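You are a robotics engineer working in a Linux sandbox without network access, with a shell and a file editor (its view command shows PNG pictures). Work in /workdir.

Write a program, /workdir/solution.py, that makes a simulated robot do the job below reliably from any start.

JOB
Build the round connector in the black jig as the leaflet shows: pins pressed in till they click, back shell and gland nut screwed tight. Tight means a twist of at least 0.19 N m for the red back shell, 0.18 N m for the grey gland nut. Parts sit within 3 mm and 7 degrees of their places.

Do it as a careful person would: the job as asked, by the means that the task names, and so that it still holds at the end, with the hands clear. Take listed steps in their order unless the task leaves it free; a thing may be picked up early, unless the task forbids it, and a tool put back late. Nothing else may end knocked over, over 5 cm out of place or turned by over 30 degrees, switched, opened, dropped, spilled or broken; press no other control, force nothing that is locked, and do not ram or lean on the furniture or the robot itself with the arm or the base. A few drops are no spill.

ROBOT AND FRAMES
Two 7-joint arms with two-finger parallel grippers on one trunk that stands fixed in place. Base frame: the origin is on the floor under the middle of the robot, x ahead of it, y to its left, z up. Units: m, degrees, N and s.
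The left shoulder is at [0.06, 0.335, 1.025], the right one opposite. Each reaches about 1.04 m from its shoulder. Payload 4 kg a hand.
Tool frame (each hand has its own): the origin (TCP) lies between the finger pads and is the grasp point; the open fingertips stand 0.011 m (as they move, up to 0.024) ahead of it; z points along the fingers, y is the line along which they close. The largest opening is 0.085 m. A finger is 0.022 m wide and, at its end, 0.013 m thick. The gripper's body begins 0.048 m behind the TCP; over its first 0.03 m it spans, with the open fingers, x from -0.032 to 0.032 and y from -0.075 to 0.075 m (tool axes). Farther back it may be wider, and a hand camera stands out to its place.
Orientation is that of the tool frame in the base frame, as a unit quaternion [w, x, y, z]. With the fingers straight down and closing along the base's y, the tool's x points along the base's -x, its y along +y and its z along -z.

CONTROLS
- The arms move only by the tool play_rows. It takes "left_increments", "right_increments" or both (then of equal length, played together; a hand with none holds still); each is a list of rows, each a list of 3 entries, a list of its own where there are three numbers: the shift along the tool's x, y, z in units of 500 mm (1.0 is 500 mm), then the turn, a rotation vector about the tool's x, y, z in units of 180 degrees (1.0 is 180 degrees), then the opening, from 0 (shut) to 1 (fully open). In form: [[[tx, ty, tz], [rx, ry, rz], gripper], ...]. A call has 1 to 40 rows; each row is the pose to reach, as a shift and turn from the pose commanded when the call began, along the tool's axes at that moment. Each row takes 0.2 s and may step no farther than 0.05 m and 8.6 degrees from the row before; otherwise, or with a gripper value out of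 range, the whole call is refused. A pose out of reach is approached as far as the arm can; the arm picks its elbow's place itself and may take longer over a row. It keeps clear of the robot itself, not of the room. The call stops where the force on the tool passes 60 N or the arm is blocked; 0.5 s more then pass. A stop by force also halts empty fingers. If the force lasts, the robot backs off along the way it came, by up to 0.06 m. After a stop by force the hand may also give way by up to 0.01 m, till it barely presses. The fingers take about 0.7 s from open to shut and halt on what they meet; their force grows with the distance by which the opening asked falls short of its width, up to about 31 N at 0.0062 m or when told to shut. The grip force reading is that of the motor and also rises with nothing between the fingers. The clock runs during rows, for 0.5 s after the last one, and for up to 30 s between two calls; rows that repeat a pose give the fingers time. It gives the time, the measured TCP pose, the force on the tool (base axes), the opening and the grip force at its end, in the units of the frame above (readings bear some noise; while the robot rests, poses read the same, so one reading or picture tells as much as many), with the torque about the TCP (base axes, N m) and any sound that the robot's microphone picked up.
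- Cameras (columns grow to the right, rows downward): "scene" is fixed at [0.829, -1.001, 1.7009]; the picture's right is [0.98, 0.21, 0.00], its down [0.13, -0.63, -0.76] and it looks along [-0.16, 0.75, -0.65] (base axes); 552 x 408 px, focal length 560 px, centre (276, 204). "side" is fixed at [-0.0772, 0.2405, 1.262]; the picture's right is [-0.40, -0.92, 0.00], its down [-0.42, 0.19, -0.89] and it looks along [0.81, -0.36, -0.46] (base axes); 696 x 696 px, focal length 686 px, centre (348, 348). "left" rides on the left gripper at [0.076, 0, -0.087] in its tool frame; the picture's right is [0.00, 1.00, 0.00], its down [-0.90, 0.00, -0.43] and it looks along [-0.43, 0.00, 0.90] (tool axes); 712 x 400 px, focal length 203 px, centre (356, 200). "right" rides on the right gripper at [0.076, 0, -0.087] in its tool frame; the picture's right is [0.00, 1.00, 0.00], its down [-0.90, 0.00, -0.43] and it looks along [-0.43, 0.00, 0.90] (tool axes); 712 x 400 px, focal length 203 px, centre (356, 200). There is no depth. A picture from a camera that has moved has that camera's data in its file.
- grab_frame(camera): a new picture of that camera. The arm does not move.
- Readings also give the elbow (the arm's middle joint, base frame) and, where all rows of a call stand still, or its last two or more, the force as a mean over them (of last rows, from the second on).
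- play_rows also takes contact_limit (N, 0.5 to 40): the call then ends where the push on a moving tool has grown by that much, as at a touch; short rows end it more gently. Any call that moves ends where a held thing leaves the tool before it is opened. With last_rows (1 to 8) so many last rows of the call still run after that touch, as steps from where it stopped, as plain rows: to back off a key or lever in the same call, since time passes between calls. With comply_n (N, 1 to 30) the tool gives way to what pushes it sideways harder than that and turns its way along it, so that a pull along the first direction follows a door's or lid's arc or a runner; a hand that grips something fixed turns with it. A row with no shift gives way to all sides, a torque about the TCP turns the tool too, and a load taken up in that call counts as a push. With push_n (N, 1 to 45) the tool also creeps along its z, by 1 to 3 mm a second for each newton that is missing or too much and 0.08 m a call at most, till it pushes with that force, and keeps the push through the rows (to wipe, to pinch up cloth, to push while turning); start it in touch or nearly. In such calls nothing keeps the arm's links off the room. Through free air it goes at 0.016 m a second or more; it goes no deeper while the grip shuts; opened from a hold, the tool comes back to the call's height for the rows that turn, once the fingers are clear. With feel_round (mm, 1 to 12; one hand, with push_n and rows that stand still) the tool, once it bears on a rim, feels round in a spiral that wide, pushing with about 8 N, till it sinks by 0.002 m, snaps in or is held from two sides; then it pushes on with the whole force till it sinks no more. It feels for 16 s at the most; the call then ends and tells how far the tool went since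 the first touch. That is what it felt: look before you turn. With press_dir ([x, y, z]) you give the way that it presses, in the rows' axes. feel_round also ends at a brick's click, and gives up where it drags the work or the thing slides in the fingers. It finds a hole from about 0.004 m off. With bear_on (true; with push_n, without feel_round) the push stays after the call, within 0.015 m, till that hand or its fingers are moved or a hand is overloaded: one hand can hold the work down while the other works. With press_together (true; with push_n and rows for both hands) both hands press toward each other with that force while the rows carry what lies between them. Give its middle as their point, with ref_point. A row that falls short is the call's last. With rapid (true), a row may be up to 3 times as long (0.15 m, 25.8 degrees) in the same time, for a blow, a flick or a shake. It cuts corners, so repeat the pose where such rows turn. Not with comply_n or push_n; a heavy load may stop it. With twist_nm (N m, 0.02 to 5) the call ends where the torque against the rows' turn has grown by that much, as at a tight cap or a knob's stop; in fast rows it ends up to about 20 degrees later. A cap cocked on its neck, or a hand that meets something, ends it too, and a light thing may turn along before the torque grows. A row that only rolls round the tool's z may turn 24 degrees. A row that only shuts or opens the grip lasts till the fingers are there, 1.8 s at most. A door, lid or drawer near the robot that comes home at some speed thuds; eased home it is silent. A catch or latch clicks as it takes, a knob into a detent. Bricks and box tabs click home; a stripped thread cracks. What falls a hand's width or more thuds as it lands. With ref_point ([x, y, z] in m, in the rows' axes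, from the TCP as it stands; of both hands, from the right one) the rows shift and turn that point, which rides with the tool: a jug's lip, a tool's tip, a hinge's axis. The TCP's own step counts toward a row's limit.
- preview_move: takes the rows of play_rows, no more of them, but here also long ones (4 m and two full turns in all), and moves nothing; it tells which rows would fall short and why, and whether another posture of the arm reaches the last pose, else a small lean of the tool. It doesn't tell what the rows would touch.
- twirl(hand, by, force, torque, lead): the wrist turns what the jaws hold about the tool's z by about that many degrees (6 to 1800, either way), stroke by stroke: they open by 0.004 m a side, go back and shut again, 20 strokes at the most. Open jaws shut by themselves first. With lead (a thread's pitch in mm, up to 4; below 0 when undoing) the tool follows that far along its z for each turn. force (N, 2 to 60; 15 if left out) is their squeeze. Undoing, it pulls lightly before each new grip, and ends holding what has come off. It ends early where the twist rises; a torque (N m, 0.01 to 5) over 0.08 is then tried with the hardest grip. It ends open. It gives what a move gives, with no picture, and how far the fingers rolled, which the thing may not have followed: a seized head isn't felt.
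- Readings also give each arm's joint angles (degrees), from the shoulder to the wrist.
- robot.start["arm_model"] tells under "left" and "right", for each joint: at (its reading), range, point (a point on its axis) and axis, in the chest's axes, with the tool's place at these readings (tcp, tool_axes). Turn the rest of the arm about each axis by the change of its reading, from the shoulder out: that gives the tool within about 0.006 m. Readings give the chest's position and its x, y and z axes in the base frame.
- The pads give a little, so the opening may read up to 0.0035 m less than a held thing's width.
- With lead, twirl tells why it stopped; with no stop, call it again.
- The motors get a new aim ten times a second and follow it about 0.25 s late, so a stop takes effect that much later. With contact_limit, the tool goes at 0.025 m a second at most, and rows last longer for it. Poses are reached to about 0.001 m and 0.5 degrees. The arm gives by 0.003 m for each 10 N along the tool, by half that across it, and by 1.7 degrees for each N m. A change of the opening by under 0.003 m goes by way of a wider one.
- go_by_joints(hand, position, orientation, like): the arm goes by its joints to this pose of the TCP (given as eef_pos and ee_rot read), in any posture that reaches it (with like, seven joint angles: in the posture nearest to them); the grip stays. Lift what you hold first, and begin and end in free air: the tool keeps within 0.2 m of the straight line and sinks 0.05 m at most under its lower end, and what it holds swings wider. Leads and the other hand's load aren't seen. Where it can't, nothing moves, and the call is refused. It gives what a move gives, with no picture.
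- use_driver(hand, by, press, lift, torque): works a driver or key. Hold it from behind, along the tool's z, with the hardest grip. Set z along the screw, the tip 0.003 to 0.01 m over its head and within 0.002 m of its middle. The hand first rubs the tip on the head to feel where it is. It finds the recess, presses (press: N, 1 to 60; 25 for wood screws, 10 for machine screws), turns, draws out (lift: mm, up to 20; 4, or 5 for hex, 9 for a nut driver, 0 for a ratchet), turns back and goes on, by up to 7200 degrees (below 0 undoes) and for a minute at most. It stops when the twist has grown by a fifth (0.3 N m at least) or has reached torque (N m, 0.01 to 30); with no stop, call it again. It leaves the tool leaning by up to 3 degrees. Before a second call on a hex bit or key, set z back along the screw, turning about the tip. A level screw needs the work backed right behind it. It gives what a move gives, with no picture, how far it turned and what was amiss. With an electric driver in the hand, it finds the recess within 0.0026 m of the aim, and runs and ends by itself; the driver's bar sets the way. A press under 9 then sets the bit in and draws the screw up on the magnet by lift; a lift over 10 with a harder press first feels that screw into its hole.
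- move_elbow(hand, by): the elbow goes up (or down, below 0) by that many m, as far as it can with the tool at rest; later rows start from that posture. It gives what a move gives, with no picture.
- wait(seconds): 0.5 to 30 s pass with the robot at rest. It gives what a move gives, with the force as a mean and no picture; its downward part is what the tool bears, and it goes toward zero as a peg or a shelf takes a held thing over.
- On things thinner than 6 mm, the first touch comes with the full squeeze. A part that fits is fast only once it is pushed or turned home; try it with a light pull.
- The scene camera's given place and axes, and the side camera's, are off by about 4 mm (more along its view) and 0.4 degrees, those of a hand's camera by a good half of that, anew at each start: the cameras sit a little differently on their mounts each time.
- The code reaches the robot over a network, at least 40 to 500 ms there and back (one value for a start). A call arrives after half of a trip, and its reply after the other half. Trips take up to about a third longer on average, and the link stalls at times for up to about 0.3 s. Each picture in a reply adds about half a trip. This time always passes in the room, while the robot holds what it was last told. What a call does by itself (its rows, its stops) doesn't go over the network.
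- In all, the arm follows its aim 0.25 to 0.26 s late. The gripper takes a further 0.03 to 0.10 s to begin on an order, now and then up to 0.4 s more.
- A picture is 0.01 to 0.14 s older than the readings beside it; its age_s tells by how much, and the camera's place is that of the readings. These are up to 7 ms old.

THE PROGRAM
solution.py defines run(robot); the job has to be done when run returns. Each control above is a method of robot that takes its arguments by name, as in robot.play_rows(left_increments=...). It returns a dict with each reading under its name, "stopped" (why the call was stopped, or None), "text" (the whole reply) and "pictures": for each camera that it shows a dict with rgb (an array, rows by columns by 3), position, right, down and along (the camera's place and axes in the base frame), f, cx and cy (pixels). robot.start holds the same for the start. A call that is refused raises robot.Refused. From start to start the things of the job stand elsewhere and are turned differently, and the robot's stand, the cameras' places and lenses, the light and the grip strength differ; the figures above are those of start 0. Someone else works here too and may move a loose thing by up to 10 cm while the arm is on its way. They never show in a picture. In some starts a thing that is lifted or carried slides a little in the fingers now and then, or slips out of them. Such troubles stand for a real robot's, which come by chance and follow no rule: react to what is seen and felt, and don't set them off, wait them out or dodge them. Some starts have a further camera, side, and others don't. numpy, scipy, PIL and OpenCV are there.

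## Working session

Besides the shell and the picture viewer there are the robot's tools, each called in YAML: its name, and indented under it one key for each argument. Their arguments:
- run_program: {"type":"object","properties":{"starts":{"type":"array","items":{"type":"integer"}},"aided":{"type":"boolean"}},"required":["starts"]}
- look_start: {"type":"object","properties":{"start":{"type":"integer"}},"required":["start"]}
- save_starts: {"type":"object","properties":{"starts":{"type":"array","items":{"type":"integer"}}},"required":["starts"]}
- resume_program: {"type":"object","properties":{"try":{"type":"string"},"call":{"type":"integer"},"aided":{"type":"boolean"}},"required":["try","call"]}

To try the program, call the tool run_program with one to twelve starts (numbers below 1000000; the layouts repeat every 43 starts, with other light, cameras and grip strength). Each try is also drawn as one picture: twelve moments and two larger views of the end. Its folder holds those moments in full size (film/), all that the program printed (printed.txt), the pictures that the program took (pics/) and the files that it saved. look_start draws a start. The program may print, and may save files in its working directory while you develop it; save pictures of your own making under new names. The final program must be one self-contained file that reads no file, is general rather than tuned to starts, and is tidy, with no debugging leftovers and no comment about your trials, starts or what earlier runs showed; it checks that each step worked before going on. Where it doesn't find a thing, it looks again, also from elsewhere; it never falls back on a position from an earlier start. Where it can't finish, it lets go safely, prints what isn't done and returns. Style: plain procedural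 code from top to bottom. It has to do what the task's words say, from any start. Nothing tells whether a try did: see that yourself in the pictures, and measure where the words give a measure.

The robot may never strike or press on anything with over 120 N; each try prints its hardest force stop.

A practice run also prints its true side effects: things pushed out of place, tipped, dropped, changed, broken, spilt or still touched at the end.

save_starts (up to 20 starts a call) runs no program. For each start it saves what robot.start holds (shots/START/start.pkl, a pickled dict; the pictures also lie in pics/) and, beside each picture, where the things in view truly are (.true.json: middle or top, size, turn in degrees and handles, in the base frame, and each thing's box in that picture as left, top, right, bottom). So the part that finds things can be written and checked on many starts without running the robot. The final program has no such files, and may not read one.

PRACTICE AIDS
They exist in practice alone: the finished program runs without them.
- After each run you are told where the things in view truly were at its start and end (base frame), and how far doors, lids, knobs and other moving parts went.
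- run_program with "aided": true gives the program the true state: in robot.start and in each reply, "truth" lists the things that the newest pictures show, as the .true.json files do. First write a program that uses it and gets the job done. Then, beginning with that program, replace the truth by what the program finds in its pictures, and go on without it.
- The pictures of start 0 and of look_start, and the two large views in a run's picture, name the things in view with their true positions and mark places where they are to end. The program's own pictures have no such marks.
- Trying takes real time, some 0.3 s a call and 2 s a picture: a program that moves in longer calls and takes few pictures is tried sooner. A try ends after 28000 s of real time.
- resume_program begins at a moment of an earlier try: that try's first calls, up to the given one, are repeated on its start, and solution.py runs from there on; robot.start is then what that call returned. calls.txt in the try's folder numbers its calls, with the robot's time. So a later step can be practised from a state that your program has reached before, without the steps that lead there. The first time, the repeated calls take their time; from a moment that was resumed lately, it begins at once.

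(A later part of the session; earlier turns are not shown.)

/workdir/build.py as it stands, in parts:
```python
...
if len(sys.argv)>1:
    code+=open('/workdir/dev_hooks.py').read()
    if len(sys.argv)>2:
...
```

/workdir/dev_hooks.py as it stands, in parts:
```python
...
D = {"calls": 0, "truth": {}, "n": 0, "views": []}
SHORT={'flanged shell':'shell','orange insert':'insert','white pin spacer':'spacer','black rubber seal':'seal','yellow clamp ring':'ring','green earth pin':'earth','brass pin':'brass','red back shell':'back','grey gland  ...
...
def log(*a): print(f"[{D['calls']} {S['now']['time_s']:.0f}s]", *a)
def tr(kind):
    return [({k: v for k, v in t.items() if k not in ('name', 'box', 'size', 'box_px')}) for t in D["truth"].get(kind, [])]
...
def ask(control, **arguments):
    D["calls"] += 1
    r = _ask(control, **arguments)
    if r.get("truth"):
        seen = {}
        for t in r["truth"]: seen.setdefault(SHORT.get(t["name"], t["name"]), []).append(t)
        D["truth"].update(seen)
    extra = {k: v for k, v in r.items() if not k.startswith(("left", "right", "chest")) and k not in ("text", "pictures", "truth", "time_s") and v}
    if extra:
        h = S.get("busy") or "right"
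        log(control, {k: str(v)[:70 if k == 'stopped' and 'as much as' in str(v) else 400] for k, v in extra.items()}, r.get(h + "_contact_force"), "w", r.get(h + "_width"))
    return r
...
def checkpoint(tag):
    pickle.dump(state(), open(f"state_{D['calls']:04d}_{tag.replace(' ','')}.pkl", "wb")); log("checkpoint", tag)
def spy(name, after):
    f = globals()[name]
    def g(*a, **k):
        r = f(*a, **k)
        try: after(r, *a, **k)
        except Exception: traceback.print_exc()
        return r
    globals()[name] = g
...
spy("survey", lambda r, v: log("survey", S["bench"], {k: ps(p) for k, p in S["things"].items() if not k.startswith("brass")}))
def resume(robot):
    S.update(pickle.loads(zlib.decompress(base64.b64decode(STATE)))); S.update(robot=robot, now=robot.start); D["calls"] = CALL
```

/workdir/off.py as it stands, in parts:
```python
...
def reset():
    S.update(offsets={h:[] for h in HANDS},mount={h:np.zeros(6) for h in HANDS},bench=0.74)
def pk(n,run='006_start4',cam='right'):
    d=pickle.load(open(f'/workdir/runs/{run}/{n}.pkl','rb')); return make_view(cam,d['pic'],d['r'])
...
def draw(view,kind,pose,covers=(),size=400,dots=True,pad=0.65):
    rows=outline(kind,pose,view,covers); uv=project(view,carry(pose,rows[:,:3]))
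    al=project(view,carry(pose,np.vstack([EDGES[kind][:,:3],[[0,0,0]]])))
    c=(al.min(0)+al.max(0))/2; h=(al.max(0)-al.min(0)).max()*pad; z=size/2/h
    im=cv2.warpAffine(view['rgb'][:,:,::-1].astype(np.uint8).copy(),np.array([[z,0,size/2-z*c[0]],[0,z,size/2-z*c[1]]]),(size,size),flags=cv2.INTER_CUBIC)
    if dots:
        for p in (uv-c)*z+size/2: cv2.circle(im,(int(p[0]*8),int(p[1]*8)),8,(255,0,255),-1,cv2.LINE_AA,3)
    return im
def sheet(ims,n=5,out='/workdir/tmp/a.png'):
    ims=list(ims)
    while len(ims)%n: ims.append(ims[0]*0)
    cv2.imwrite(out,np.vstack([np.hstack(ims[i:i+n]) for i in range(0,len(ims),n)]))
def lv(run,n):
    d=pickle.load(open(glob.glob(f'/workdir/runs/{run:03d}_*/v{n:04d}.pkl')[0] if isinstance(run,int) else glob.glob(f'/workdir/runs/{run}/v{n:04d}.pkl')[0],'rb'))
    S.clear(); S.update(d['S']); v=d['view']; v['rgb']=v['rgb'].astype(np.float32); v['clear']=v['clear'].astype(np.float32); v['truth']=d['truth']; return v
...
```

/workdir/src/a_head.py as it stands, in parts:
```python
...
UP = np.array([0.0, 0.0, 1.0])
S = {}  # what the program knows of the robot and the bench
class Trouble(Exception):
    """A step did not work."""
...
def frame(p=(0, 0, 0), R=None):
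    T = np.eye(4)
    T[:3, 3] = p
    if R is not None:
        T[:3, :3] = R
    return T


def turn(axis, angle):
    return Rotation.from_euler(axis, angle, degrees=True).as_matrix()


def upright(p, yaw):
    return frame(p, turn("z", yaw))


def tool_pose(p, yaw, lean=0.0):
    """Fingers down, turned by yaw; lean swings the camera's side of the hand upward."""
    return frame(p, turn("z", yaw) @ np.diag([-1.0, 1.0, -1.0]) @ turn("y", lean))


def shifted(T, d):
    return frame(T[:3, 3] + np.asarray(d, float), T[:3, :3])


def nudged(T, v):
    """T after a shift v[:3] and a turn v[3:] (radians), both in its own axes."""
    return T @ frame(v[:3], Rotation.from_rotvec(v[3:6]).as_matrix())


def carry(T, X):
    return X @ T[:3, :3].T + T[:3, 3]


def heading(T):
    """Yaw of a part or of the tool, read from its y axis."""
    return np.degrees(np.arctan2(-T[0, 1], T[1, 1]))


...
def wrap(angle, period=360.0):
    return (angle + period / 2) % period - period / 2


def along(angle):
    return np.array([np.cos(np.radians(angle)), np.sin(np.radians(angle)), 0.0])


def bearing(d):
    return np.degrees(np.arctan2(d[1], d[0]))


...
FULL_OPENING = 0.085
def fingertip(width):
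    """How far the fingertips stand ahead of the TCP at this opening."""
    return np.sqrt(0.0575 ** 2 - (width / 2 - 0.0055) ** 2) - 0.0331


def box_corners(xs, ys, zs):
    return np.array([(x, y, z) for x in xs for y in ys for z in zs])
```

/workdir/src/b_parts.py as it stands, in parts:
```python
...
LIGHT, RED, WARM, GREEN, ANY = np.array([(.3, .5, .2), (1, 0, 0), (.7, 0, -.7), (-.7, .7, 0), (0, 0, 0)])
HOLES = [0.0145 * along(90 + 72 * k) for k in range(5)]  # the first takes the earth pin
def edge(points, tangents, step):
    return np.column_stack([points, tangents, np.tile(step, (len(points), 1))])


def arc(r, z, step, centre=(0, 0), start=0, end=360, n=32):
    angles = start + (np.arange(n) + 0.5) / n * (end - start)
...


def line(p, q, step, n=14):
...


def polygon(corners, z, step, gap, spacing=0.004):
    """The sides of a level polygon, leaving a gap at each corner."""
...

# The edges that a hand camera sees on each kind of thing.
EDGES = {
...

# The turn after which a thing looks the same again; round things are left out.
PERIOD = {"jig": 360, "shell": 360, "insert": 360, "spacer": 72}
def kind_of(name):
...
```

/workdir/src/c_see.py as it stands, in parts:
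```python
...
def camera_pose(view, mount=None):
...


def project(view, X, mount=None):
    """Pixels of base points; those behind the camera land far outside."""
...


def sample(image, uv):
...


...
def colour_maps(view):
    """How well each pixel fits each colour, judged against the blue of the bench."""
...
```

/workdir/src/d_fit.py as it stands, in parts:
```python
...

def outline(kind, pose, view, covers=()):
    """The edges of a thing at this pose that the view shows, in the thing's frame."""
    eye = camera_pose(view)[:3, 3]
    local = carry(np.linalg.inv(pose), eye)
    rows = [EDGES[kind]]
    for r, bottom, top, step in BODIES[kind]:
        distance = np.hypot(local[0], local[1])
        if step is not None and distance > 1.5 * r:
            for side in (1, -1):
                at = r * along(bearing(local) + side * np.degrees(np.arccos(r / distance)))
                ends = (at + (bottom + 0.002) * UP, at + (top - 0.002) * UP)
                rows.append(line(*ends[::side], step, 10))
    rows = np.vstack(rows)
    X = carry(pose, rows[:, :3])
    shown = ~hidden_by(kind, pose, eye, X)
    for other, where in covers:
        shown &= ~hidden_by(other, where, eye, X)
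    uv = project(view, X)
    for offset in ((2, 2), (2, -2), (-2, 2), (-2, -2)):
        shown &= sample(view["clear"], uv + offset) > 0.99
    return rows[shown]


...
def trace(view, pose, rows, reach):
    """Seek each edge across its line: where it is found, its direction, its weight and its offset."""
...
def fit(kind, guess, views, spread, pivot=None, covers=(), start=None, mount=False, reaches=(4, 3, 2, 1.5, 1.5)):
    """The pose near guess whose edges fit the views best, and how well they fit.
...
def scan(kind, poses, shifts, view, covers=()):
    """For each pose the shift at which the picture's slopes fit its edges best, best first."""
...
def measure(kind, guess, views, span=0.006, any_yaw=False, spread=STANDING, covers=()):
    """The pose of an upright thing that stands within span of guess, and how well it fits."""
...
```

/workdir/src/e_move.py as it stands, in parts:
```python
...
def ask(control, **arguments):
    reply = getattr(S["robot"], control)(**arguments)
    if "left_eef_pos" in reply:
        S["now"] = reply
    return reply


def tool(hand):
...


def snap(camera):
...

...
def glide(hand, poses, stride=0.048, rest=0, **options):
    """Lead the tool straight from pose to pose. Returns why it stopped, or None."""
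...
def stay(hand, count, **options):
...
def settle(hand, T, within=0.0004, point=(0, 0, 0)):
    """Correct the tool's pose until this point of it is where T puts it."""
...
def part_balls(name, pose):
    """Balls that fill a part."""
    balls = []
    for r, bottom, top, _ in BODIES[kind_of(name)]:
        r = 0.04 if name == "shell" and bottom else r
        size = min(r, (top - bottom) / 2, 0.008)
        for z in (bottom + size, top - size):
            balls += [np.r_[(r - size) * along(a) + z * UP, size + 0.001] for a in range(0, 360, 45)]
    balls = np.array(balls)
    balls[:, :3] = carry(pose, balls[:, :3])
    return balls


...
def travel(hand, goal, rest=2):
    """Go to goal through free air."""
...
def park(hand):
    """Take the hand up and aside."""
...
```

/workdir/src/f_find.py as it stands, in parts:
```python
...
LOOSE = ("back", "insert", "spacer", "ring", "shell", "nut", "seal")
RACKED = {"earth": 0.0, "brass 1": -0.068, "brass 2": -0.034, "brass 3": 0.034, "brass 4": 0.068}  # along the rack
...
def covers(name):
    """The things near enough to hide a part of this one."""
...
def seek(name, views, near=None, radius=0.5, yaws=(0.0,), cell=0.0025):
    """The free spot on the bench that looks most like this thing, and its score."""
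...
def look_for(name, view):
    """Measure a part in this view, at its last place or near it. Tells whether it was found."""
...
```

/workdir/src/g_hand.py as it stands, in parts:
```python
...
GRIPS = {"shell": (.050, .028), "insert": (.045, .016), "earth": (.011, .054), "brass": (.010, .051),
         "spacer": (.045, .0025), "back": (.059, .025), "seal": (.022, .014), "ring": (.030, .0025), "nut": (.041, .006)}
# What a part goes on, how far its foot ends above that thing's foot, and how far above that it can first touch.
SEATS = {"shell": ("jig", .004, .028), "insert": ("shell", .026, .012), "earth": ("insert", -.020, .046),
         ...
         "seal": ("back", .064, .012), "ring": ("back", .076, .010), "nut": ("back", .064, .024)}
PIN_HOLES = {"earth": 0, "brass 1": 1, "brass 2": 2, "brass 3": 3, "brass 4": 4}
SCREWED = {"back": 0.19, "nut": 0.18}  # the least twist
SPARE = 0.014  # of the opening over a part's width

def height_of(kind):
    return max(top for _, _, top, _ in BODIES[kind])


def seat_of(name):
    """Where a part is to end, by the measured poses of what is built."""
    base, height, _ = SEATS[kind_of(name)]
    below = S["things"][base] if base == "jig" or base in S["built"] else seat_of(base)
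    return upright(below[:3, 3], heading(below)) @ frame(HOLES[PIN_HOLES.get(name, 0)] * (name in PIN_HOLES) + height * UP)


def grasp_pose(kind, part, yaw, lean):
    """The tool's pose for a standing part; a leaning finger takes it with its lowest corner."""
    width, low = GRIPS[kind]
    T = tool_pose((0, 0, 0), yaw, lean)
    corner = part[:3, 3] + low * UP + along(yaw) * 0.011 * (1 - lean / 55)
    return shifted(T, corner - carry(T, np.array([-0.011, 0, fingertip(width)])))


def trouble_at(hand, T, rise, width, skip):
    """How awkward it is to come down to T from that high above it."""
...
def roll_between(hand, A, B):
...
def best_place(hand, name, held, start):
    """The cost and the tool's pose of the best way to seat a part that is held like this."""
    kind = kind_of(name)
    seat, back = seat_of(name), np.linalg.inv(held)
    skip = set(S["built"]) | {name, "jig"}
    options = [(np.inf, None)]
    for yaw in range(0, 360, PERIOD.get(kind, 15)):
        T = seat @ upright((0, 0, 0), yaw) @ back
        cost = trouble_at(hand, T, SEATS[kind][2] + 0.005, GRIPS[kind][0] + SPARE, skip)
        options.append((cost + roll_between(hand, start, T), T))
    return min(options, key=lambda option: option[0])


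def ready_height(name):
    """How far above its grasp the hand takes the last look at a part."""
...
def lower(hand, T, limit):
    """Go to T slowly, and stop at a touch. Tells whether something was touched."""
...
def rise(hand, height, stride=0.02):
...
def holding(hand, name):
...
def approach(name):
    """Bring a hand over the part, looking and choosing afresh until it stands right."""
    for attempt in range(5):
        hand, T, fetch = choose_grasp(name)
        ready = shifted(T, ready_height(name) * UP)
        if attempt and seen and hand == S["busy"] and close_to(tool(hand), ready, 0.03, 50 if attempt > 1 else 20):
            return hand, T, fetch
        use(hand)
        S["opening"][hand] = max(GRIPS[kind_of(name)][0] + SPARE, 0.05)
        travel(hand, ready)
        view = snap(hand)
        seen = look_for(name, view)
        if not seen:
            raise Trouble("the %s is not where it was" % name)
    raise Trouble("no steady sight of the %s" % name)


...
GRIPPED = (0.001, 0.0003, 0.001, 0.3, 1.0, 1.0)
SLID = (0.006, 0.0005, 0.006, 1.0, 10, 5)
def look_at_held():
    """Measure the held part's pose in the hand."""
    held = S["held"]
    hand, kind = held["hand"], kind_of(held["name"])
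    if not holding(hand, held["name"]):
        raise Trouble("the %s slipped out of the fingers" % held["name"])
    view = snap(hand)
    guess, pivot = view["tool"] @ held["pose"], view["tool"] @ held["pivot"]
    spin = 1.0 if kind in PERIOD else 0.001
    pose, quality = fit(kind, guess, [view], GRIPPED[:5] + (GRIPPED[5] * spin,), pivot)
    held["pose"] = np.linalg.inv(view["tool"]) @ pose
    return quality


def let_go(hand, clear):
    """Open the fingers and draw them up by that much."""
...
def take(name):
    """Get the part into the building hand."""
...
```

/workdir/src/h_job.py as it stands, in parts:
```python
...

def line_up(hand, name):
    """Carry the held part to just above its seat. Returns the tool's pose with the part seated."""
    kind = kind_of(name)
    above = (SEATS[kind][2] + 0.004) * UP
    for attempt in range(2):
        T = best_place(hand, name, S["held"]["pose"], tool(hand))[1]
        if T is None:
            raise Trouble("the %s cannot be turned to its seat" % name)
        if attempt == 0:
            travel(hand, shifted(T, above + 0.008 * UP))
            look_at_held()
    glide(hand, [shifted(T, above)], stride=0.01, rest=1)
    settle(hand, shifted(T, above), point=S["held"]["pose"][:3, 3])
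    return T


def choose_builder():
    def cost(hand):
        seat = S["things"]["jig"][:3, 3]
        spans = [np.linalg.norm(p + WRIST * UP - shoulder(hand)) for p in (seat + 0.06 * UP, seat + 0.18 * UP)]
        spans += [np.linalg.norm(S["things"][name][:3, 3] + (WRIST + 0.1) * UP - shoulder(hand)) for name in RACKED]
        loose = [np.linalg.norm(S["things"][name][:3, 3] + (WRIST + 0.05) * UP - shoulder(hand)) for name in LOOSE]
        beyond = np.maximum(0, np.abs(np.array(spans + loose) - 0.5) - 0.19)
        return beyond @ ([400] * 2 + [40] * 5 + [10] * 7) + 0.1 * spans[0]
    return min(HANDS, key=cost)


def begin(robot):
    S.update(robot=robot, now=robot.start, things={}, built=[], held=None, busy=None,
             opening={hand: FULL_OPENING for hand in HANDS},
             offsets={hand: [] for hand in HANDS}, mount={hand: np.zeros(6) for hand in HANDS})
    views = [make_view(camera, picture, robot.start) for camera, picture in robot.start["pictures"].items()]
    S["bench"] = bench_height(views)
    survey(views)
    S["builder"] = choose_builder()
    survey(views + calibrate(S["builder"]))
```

```bash
cd /workdir; python - <<'EOF'
s=open('src/b_parts.py').read()
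i=s.index('# The edges that a hand camera'); j=s.index('# The turn after which')
s=s[:i]+'''def wall(r, bottom, top, step, n=10):
    """Rings on a cylinder's side: radius, height, slope of the normal, and the step at its outline."""
    return [(r, z, 0, *step) for z in np.linspace(bottom + 0.002, top - 0.002, n)]


def dome(r, z, across, up, step, n=24):
    """Rings on a rounded edge that runs from radius r at height z that far in and up."""
    t = np.linspace(0.05, 1.4, n)
    return [(r - across * (1 - np.cos(a)), z + up * np.sin(a), np.arctan2(across * np.sin(a), up * np.cos(a)), *step)
            for a in t]


# The sharp edges that a hand camera sees on each kind of thing.
EDGES = {
    "jig": [polygon([(.046, -.046), (.046, .046), (-.046, .046), (-.046, -.046)], .030, -LIGHT, .007),
            arc(.0045, .031, WARM, (-.035, -.035))],
    "shell": [polygon([(.0298, -.0298), (.0298, .0298), (-.0298, .0298), (-.0298, -.018), (-.018, -.0298)],
                      .026, ANY, .002),
              arc(.002, .026, WARM, (-.0214, -.0214), n=20), arc(.023, .0378, -LIGHT, start=-55, end=235, n=20),
              arc(.025, .0378, ANY, n=20)]
             + [arc(.002, .026, -LIGHT, (x * .0242, y * .0242), n=16) for x, y in ((1, 1), (1, -1), (-1, 1))],
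    "insert": [arc(.0226, .026, RED, start=-55, end=235), line((-.01, -.019, .026), (.01, -.019, .026), RED, 8),
               arc(.00715, .026, GREEN, HOLES[0], n=20), arc(.00415, .0255, -RED, HOLES[0], n=14)]
              + [arc(.0033, .0255, -RED, hole, n=14) for hole in HOLES[1:]],
    "earth": [arc(.0052, .0655, ANY, n=16), arc(.0022, .066, ANY, n=12), arc(.0054, .046, GREEN, n=20)],
    "brass": [arc(.0044, .063, RED, n=16), arc(.0023, .063, -RED, n=12), arc(.0047, .043, ANY, n=20)],
    "spacer": [arc(.0225, .012, LIGHT)] + [arc(.0062, .012, -LIGHT, hole, n=16) for hole in HOLES],
    "back": [arc(.0296, .050, WARM), arc(.0114, .0753, -RED), arc(.015, .0753, RED)],
    "seal": [arc(.0105, .0215, ANY), arc(.006, .022, -LIGHT, n=20), arc(.0105, .001, -LIGHT)],
    "ring": [arc(.0149, .0115, WARM), arc(.0112, .0115, -WARM), arc(.0149, 0, WARM)],
    "nut": [arc(.008, .0265, ANY), arc(.0206, 0, ANY)],
}
EDGES = {kind: np.vstack(edges) for kind, edges in EDGES.items()}

# The round sides, whose outline depends on where the camera is.
SIDES = {
    "earth": wall(.0037, .002, .046, WARM) + wall(.0054, .046, .066, GREEN),
    "brass": wall(.003, .002, .043, WARM) + wall(.0047, .043, .063, WARM),
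    "back": wall(.0292, 0, .050, WARM),
    "seal": wall(.0106, 0, .022, -LIGHT),
    "nut": wall(.0206, 0, .016, ANY, 6) + dome(.0206, .015, .010, .0115, ANY),
}

# Each kind as a stack of cylinders: radius, bottom and top.
BODIES = {
    "jig": [(.046, 0, .030)],
    "shell": [(.025, 0, .0378), (.030, .020, .026)],
    "insert": [(.019, 0, .0255)],
    "earth": [(.0037, 0, .046), (.0052, .046, .0655)],
    "brass": [(.003, 0, .043), (.0046, .043, .063)],
    "slab": [(.2, 0, .049)],  # the rack, as it hides its pins
    "spacer": [(.0225, 0, .012)],
    "back": [(.029, 0, .050), (.015, .050, .0753)],
    "seal": [(.0104, 0, .0215)],
    "ring": [(.0149, 0, .0115)],
    "nut": [(.0205, 0, .015), (.014, .015, .024)],
}

'''+s[j:]
open('src/b_parts.py','w').write(s)
s=open('src/d_fit.py').read()
i=s.index('def outline'); j=s.index('    X = carry(pose, rows[:, :3])\n    shown')
s=s[:i]+'''def contour(rings, eye):
    """Edge points where the line of sight grazes these rings."""
    r, z, slope = rings[:, :3].T
    grazing = (r - np.tan(slope) * (eye[2] - z)) / (np.hypot(eye[0], eye[1]) + 1e-9)
    rings, spread = np.tile(rings[np.abs(grazing) < 1], (2, 1)), np.arccos(grazing[np.abs(grazing) < 1])
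    angle = np.arctan2(eye[1], eye[0]) + np.r_[spread, -spread]
    outward = np.column_stack([np.cos(angle), np.sin(angle), 0 * angle])
    points = rings[:, :1] * outward + rings[:, 1:2] * UP
    tangents = np.cross(eye - points, np.cos(rings[:, 2:3]) * outward + np.sin(rings[:, 2:3]) * UP)
    return np.column_stack([points, tangents / np.linalg.norm(tangents, axis=1, keepdims=True), rings[:, 3:]])


def outline(kind, pose, view, covers=()):
    """The edges of a thing at this pose that the view shows, in the thing's frame."""
    eye = camera_pose(view)[:3, 3]
    rows = EDGES[kind]
    if kind in SIDES:
        rows = np.vstack([rows, contour(np.array(SIDES[kind]), carry(np.linalg.inv(pose), eye))])
'''+s[j:]
s=s.replace('for r, bottom, top, _ in BODIES','for r, bottom, top in BODIES')
open('src/d_fit.py','w').write(s)
for f in ('src/e_move.py','src/g_hand.py'):
    s=open(f).read()
    s=s.replace('for r, bottom, top, _ in BODIES','for r, bottom, top in BODIES').replace('for _, _, top, _ in BODIES','for _, _, top in BODIES')
    open(f,'w').write(s)
EOF
cat > dims.py <<'EOF'
from off import *
def tune(kind,make,p0,cases,sig=0.0015,iters=6):
    """make(params)->(edges,sides); cases: (view,pose,covers,Sstate,spread)"""
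    keys=list(p0); p=np.array([p0[k] for k in keys],float); poses=[c[1] for c in cases]
    def setm(p):
        e,s=make(dict(zip(keys,p))); EDGES[kind]=np.vstack(e)
        if s: SIDES[kind]=s
    for it in range(iters):
        setm(p); A=np.zeros((len(p),len(p))); b=np.zeros(len(p)); Q=[]
        for ci,(v,g,cov,st,spread) in enumerate(cases):
            S.clear(); S.update(st); setm(p)
            poses[ci],q=fit(kind,g,[v],spread,covers=cov,start=poses[ci],reaches=(2.5,1.5)); Q.append(q)
            T=poses[ci]; rows=outline(kind,T,v,cov)
            if not len(rows): continue
            uv,n,w,off=trace(v,T,rows,2.0); w=w/(1+(off/0.6)**2)
            base=project(v,carry(T,rows[:,:3])); J=[]
            eye=carry(np.linalg.inv(T),camera_pose(v)[:3,3])
            def allrows():
                r=EDGES[kind]
                return np.vstack([r,contour(np.array(SIDES[kind]),eye)]) if kind in SIDES else r
            R0=allrows(); idx=[np.abs(R0[:,:6]-r[:6]).sum(1).argmin() for r in rows]
            for k in range(len(p)):
                d=p.copy(); d[k]+=1e-6; setm(d); R1=allrows()
                if len(R1)!=len(R0): R1=R0
                J.append(((project(v,carry(T,R1[idx,:3]))-base)*n).sum(1)/1e-6)
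            sc=np.r_[spread[:3],np.radians(spread[3:])]
            K=np.array([((project(v,carry(nudged(T,e*1e-6),rows[:,:3]))-base)*n).sum(1)/1e-6 for e in np.eye(6)]).T*sc
            J=np.array(J).T; W=np.diag(w); P=W-W@K@np.linalg.solve(K.T@W@K+np.eye(6),K.T@W)
            A+=J.T@P@J; b+=J.T@P@off
        p+=np.linalg.solve(A+np.eye(len(p))/sig**2,b-(p-[p0[k] for k in keys])/sig**2)
    setm(p); print(kind,{k:round(x*1e3,2) for k,x in zip(keys,p)},np.array(Q))
    return poses
def case(run,n,name,pose=None,spread=None):
    v=lv(run,n); held=S['held']
    if held: return (v,v['tool']@held['pose'],(),dict(S),spread or (.001,.001,.0004,.5,.5,.01))
    if pose is not None: S['things'][name]=pose
    g=measure(kind_of(name),S['things'][name],[v],covers=covers(name))[0]
    return (v,g,covers(name),dict(S),spread or (.003,.003,1e-5,.01,.01,.01))
def oldcase(n,kind,xy,run='006_start4'):
    reset(); S['mount']['right']=np.array([0.5,-0.33,1.81,3.43,-3.84,-2.46])/1000
    v=pk(n,run); return (v,measure(kind,upright((*xy,.7396),0),[v])[0],(),dict(S),(.003,.003,1e-5,.01,.01,.01))
def show(kind,cases,poses,**k):
    O=[]
    for c,T in zip(cases,poses):
        S.clear(); S.update(c[3]); O.append(draw(c[0],kind,T,c[2],**k))
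    return O
EOF
cat > t.py <<'EOF'
from dims import *
C=[case(12,329,'nut'),case(12,344,'nut'),case(12,353,'nut'),case(12,355,'nut')]+[oldcase(f'grey_nut_{k}','nut',(.7858,-.1434)) for k in range(4)]
P=tune('nut',lambda d:([arc(d['rh'],d['zh'],ANY),arc(d['rf'],0,ANY)],wall(d['r'],0,.016,ANY,6)+dome(d['r'],d['z'],d['a'],d['u'],ANY)),dict(rh=.008,zh=.0265,rf=.0206,r=.0206,z=.015,a=.01,u=.0115),C,sig=.003)
O=show('nut',C,P,pad=.8,size=320)[:5]
C=[case(12,285,'seal'),case(12,293,'seal'),case(12,295,'seal'),case(12,305,'seal',upright((.608,-.0987,.8333),0)),case(12,327,'seal',upright((.608,-.0987,.8333),0))]
P=tune('seal',lambda d:([arc(d['rt'],d['zt'],ANY),arc(d['rh'],d['zt'],-LIGHT,n=20),arc(d['rf'],d['zf'],-LIGHT)],wall(d['r'],0,.022,-LIGHT)),dict(rt=.0105,zt=.0215,rh=.006,rf=.0105,zf=.001,r=.0106),C[:4])
O+=show('seal',C,P,pad=.8,size=320)
sheet(O,5)
EOF
python t.py
```

```text
nut {'rh': np.float64(8.07), 'zh': np.float64(26.16), 'rf': np.float64(20.75), 'r': np.float64(20.69), 'z': np.float64(16.92), 'a': np.float64(9.47), 'u': np.float64(11.33)} [0.88 0.86 0.77 0.81 0.96 0.97 0.82 0.78]
seal {'rt': np.float64(10.92), 'zt': np.float64(21.99), 'rh': np.float64(6.17), 'rf': np.float64(10.95), 'zf': np.float64(0.8), 'r': np.float64(11.05)} [0.94 0.84 0.63 0.79]
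```

View /workdir/tmp/a.png

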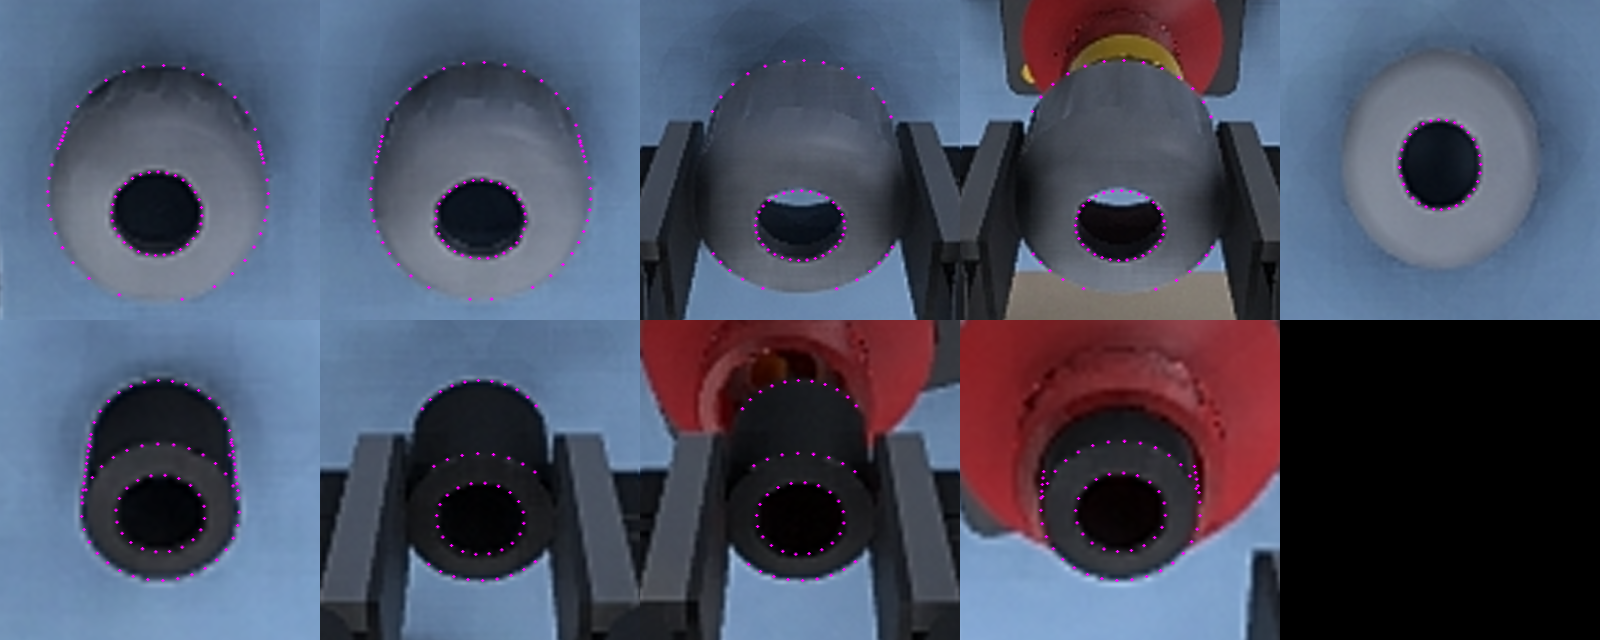

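```bash
cd /workdir; python - <<'EOF'
s=open('src/b_parts.py').read()
i=s.index('def wall('); j=s.index('# The sharp edges')
s=s[:i]+'''def belt(r, z, slope, step, phase):
    """Points round a thing at this height, with the normals of its surface."""
    outward = np.array([along(a) for a in phase + np.arange(0, 360, 6)])
    return edge(r * outward + z * UP, np.cos(slope) * outward + np.sin(slope) * UP, step)


def wall(r, bottom, top, step, n=10):
    return [belt(r, z, 0, step, 0) for z in np.linspace(bottom + 0.002, top - 0.002, n)]


def dome(r, z, across, up, step):
    """A rounded edge that runs from radius r at height z that far in and up."""
    return [belt(r - across * (1 - np.cos(a)), z + up * np.sin(a), np.arctan2(across * np.sin(a), up * np.cos(a)), step, 3 * k)
            for k, a in enumerate(np.linspace(0.1, 1.2, 9))]


'''+s[j:]
s=s.replace('''    "seal": wall(.0106, 0, .022, -LIGHT),
    "nut": wall(.0206, 0, .016, ANY, 6) + dome(.0206, .015, .010, .0115, ANY),
}''','''    "seal": wall(.011, 0, .022, -LIGHT),
    "nut": wall(.0207, 0, .017, ANY, 6) + dome(.0207, .017, .0095, .0113, ANY),
}
SIDES = {kind: np.vstack(sides) for kind, sides in SIDES.items()}''')
s=s.replace('"seal": [arc(.0105, .0215, ANY), arc(.006, .022, -LIGHT, n=20), arc(.0105, .001, -LIGHT)]','"seal": [arc(.0109, .022, ANY), arc(.0062, .022, -LIGHT, n=20), arc(.0109, .0008, -LIGHT)]')
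s=s.replace('"nut": [arc(.008, .0265, ANY), arc(.0206, 0, ANY)]','"nut": [arc(.0081, .0262, ANY), arc(.0207, 0, ANY)]')
s=s.replace('"seal": [(.0104, 0, .0215)]','"seal": [(.0108, 0, .022)]').replace('"nut": [(.0205, 0, .015), (.014, .015, .024)]','"nut": [(.0205, 0, .018), (.014, .018, .026)]')
open('src/b_parts.py','w').write(s)
s=open('src/d_fit.py').read()
i=s.index('def contour'); j=s.index('def outline')
s=s[:i]+'''def contour(surface, eye):
    """Edge points where the line of sight grazes a round surface."""
    ray = eye - surface[:, :3]
    ray /= np.linalg.norm(ray, axis=1, keepdims=True)
    grazed = np.abs((ray * surface[:, 3:6]).sum(1)) < 0.04
    return np.column_stack([surface[:, :3], np.cross(ray, surface[:, 3:6]), surface[:, 6:]])[grazed]


'''+s[j:]
s=s.replace('contour(np.array(SIDES[kind]), ','contour(SIDES[kind], ')
open('src/d_fit.py','w').write(s)

s=open('src/f_find.py').read()
s+='''

def notice_moves(view):
    """Follow loose parts that this view shows to have left their places."""
    for name in LOOSE:
        if name in S["built"] or name not in S["things"]:
            continue
        last = S["things"][name]
        uv = project(view, carry(last, EDGES[name][:, :3] * 0.85))
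        if sample(view["clear"], uv).min() > 0.99 and sample(colour_maps(view)["bench"], uv).mean() > 0.7:
            spot, score = seek(name, [view], last, 0.12)
            if score > 0.5:
                S["things"][name] = frame(spot[:3, 3], last[:3, :3])
'''
open('src/f_find.py','w').write(s)

s=open('src/g_hand.py').read()
i=s.index('# What a part goes on'); j=s.index('PIN_HOLES')
s=s[:i]+'''# What a part goes on, and how far its foot ends above that thing's foot.
SEATS = {"shell": ("jig", .004), "insert": ("shell", .026), "earth": ("insert", -.020), "brass": ("insert", -.017),
         "spacer": ("insert", .026), "back": ("shell", .026), "seal": ("back", .064), "ring": ("back", .076),
         "nut": ("back", .066)}
# How far above its seat a part can first touch, and how far above it the fingers let it go.
ENTRY = {"shell": .022, "insert": .012, "earth": .046, "brass": .043, "spacer": .020, "back": .046,
         "seal": .012, "ring": .010, "nut": .022}
RELEASE = {"earth": .014, "brass": .014, "back": .0063, "nut": .0045}
'''+s[j:]
s=s.replace('SCREWED = {"back": 0.19, "nut": 0.18}  # the least twist\n','PITCH = {"back": 2.0, "nut": 1.5}  # mm\nTWIST = 0.32  # N m, well over the least that counts as tight\n')
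s=s.replace('base, height, _ = SEATS','base, height = SEATS').replace('SEATS[kind][2] + 0.005','ENTRY[kind] + 0.005')
s=s.replace('''        cost = trouble_at(hand, T, ENTRY[kind] + 0.005, GRIPS[kind][0] + SPARE, skip)
''','''        cost = trouble_at(hand, T, ENTRY[kind] + 0.005, GRIPS[kind][0] + SPARE, skip)
        if name in RACKED:
            cost += abs(wrap(heading(T) - outward(name), 180)) / 180
''')
s=s.replace('''def grasp_pose(''','''def outward(pin):
    """The direction from the connector's middle to this pin's hole."""
    return heading(seat_of(pin)) + bearing(HOLES[PIN_HOLES[pin]])


def grasp_pose(''')
s=s.replace('''        seen = look_for(name, view)
''','''        seen = look_for(name, view)
        notice_moves(view)
''')
i=s.index('    spin = 1.0 if kind'); j=s.index('    held["pose"] = np.linalg.inv(view["tool"]) @ pose')
s=s[:i]+'''    spin = np.r_[np.ones(5), 1.0 if kind in PERIOD else 0.001]
    pose, quality = fit(kind, guess, [view], GRIPPED * spin, pivot, reaches=(2.5, 2, 1.5))
    steps = np.arange(-0.012, 0.0121, 0.001)
    tilted = [pivot @ frame(R=turn("y", tilt)) @ np.linalg.inv(pivot) @ guess for tilt in range(-18, 19, 3)]
    for start in scan(kind, tilted, box_corners(steps, [0], steps) @ pivot[:3, :3].T, view)[:2]:
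        slid, better = fit(kind, guess, [view], SLID * spin, pivot, start=start)
        if better > quality + 0.12:
            pose, quality = slid, better
'''+s[j:]
open('src/g_hand.py','w').write(s)

s=open('src/h_job.py').read()
i=s.index('def line_up'); j=s.index('def choose_builder')
s=s[:i]+'''ORDER = ("shell", "insert", *RACKED, "spacer", "back", "seal", "ring", "nut")
SEATED = (0.0007, 0.0007, 0.0005, 0.5, 0.5, 2.0)


def line_up(hand, name):
    """Carry the held part to just above its seat. Returns the tool's pose with the part seated."""
    above = (ENTRY[kind_of(name)] + 0.0025) * UP
    for attempt in range(2):
        T = best_place(hand, name, S["held"]["pose"], tool(hand))[1]
        if T is None:
            raise Trouble("the %s cannot be turned to its seat" % name)
        if attempt == 0:
            travel(hand, shifted(T, above + 0.012 * UP))
            look_at_held()
    glide(hand, [shifted(T, above)], stride=0.01, rest=1)
    settle(hand, shifted(T, above), 0.0005, S["held"]["pose"][:3, 3])
    return T


def set_in(hand, name):
    """Lower the held part into its seat, feeling for the opening if it catches on a rim."""
    kind = kind_of(name)
    for attempt in range(3):
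        T = shifted(line_up(hand, name), RELEASE.get(kind, 0) * UP)
        down = (-UP @ T[:3, :3]).tolist()
        lower(hand, shifted(T, (name not in RACKED) * -0.002 * UP), 5)
        for push in ({"push_n": 8}, {"push_n": 10, "feel_round": 4 + attempt}, None):
            if not holding(hand, name):
                raise Trouble("the %s slipped out of the fingers" % name)
            if tool(hand)[2, 3] - T[2, 3] < 0.0015:
                return
            if push:
                stay(hand, 6, press_dir=down, **push)
        rise(hand, T[2, 3] - RELEASE.get(kind, 0) + ENTRY[kind] + 0.01 - tool(hand)[2, 3])
    raise Trouble("the %s does not go into its seat" % name)


def press_pin(hand, name):
    """Press a pin home with the edge of the shut fingertips, which so miss its neighbours."""
    top = seat_of(name)[:3, 3] + (height_of(kind_of(name)) + fingertip(0)) * UP + 0.0075 * along(outward(name))
    poses = [tool_pose(top, outward(name) + yaw) for yaw in (-15, 0, 15, 165, 180, 195)]
    T = min(poses, key=lambda T: trouble_at(hand, T, 0.01, 0, S["built"] + [name, "jig"]) + roll_between(hand, T, tool(hand)))
    S["opening"][hand] = 0.0
    travel(hand, shifted(T, 0.008 * UP), rest=1)
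    for force in (8, 16):
        settle(hand, shifted(T, 0.008 * UP), 0.0008)
        lower(hand, shifted(T, -0.002 * UP), 3)
        stay(hand, 4, push_n=force)
        proud = tool(hand)[2, 3] - T[2, 3]
        rise(hand, 0.008 - proud)
        if "snap" in S["heard"] and abs(proud) < 0.002:
            return
    raise Trouble("the %s did not click" % name)


def screw_down(hand, name):
    """Turn a part that stands on its thread until it holds the twist."""
    for _ in range(5):
        reply = ask("twirl", hand=hand, by=1440, lead=PITCH[name], torque=TWIST)
        S["opening"][hand] = min(reply[hand + "_width"], FULL_OPENING)
        if "torque asked" in (reply["stopped"] or "") and float(reply["fingers rolled"]) < 20:
            return
    raise Trouble("the %s does not come tight" % name)


def check_seated(hand, name):
    """Look at a part in its seat and keep its measured pose."""
    kind, seat = kind_of(name), seat_of(name)
    S["things"][name] = seat
    view = snap(hand)
    spread = SEATED[:5] + (SEATED[5] if kind in PERIOD else 0.01,)
    pose, quality = fit(kind, seat, [view], spread, covers=covers(name), reaches=(3, 2, 1.5, 1.5))
    if quality < 0.35 or abs(pose[2, 3] - seat[2, 3]) > 0.002:
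        raise Trouble("the %s does not sit right" % name)
    S["things"][name] = upright(np.r_[pose[:2, 3], seat[2, 3]], heading(pose))


def build(name):
    hand, kind = S["builder"], kind_of(name)
    take(name)
    set_in(hand, name)
    S["heard"] = ""
    if name in RACKED:
        let_go(hand, 0.004)
        S["things"][name] = seat_of(name)
        press_pin(hand, name)
        S["opening"][hand] = 0.05
        rise(hand, 0.02)
    elif name in PITCH:
        S["held"] = None
        S["things"][name] = seat_of(name)
        screw_down(hand, name)
        rise(hand, ready_height(name))
    else:
        let_go(hand, ready_height(name))
    check_seated(hand, name)
    S["built"].append(name)


'''+s[j:]
s=s.replace('busy=None,','busy=None, heard="",')
open('src/h_job.py','w').write(s)
s=open('src/e_move.py').read()
s=s.replace('''        S["now"] = reply
''','''        S["now"] = reply
    S["heard"] += str(reply.get("heard", ""))
''')
open('src/e_move.py','w').write(s)

s=open('dev_hooks.py').read()
s=s.replace('''def resume(''','''def terr(name, T):
    best = None
    for t in D["truth"].get(kind_of(name), []):
        if "centre" not in t: continue
        h = {"shell": .038, "insert": .026, "earth": .066, "brass": .063, "spacer": .012, "back": .076, "seal": .022, "ring": .012, "nut": .0265}[kind_of(name)]
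        c = carry(T, np.array([0, .0018 * (name == "insert"), h / 2])); d = (c - t["centre"]) * 1000
        if best is None or np.linalg.norm(d) < np.linalg.norm(best[0]): best = (d, t["tilt"], round(wrap(heading(T) - t["yaw"], PERIOD.get(name, 1e-3)), 1))
    return "" if best is None else f"ERR {np.round(best[0],1)} tilt {best[1]} dyaw {best[2]}"
spy("fit", lambda r, *a, **k: D.update(qf=r[1], pf=r[0]))
spy("check_seated", lambda r, hand, name: log("seated", name, "q", round(D["qf"], 2), "off", (D["pf"][:3, 3] - seat_of(name)[:3, 3]) * 1000, terr(name, D["pf"])))
spy("look_at_held", lambda r: log("      ", terr(S["held"]["name"], tool(S["held"]["hand"]) @ S["held"]["pose"])))
spy("look_for", lambda r, name, *a, **k: log("      ", terr(name, S["things"][name])))
spy("set_in", lambda r, hand, name: log("set_in", name, ((tool(hand) @ S["held"]["pose"])[:3, 3] - seat_of(name)[:3, 3]) * 1000))
def resume(''')
s=s.replace('''"pictures", "truth", "time_s") and v}''','''"pictures", "truth", "time_s") and v and not k.startswith("stopped in")}
    if extra.get("stopped") and "as much as was asked" in extra["stopped"]: extra["stopped"] = "TOUCH z%.1f" % (tool(S["busy"])[2, 3] * 1000)
    if "push_n" in arguments: extra["push"] = "%s z%.1f" % ({k: v for k, v in arguments.items() if k in ("push_n", "feel_round")}, tool(S["busy"])[2, 3] * 1000)''')
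s=s.replace('S.update(robot=robot, now=robot.start); D','S.update(robot=robot, now=robot.start); S.setdefault("heard", ""); D')
open('dev_hooks.py','w').write(s)
EOF
cat > exp.py <<'EOF'
def run(robot):
    try:
        begin(robot)
        for name in ORDER:
            checkpoint(name)
            build(name)
        park(S['builder'])
        log('ALL DONE')
    except Trouble as e:
        log('TROUBLE',e); checkpoint('trouble')
        for c in ('scene',S['busy']): snap(c)
        log({k:tr(k) for k in D['truth'] if k in SHORT.values()})
EOF
python build.py exp.py; cat > t.py <<'EOF'
from dims import *
for n,name in [(293,'seal'),(295,'seal'),(317,'ring'),(353,'nut'),(355,'nut'),(338,'nut')]:
    v=lv(12,n); snap=lambda h:v
    import off; off.snap=snap; t=time.time()
    q=look_at_held(); print(name,q,S['held']['pose'][:3,3]*1000,time.time()-t)
    t=time.time(); S['held']=None; notice_moves(v); print(time.time()-t)
for n in (113,115,143,145,176,178,241,243,260,262):
    v=lv(10,n); off.snap=lambda h:v; p=S['held']['pose'][:3,3]*1000
    q=look_at_held(); print(S['held']['name'],round(q,2),p,S['held']['pose'][:3,3]*1000)
EOF
python t.py
```

```text
seal 0.8439756962610768 [-0.42  0.03 38.41] 0.2001943588256836
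0.046636104583740234
seal 0.6351198996776205 [-0.9   0.03 38.77] 0.24513959884643555
0.1152493953704834
ring 0.6581785373087822 [-0.54 -0.04 26.48] 0.23868632316589355
0.037520408630371094
nut 0.7856726739645652 [-0.26 -0.02 27.55] 0.20108938217163086
0.039290666580200195
nut 0.8340767192821832 [-0.41 -0.05 27.46] 0.19476032257080078
0.11679601669311523
nut 0.8502867228678482 [-4.04 -0.   30.12] 0.3194854259490967
0.04833412170410156
brass 1 0.73 [-0.02 -0.06 76.01] [-0.04 -0.36 75.93]
brass 1 0.59 [-0.04 -0.16 75.92] [-0.47 -0.03 75.97]
brass 2 0.61 [-0.36 -0.1  75.11] [-0.59 -0.14 75.22]
brass 2 0.58 [-0.39 -0.08 75.18] [-0.61 -0.35 75.13]
brass 3 0.71 [ 0.29  0.11 75.71] [ 0.16 -0.16 75.6 ]
brass 3 0.8 [ 0.28  0.11 75.58] [-0.18 -0.11 75.67]
spacer 0.81 [-0.17 -0.03 24.21] [-0.32 -0.04 24.15]
spacer 0.78 [-0.32 -0.04 24.16] [-0.45 -0.05 24.29]
back 0.63 [-0.2   0.   43.81] [-0.03 -0.01 43.14]
back 0.51 [-0.75 -0.03 43.38] [-0.28  0.03 43.19]
```

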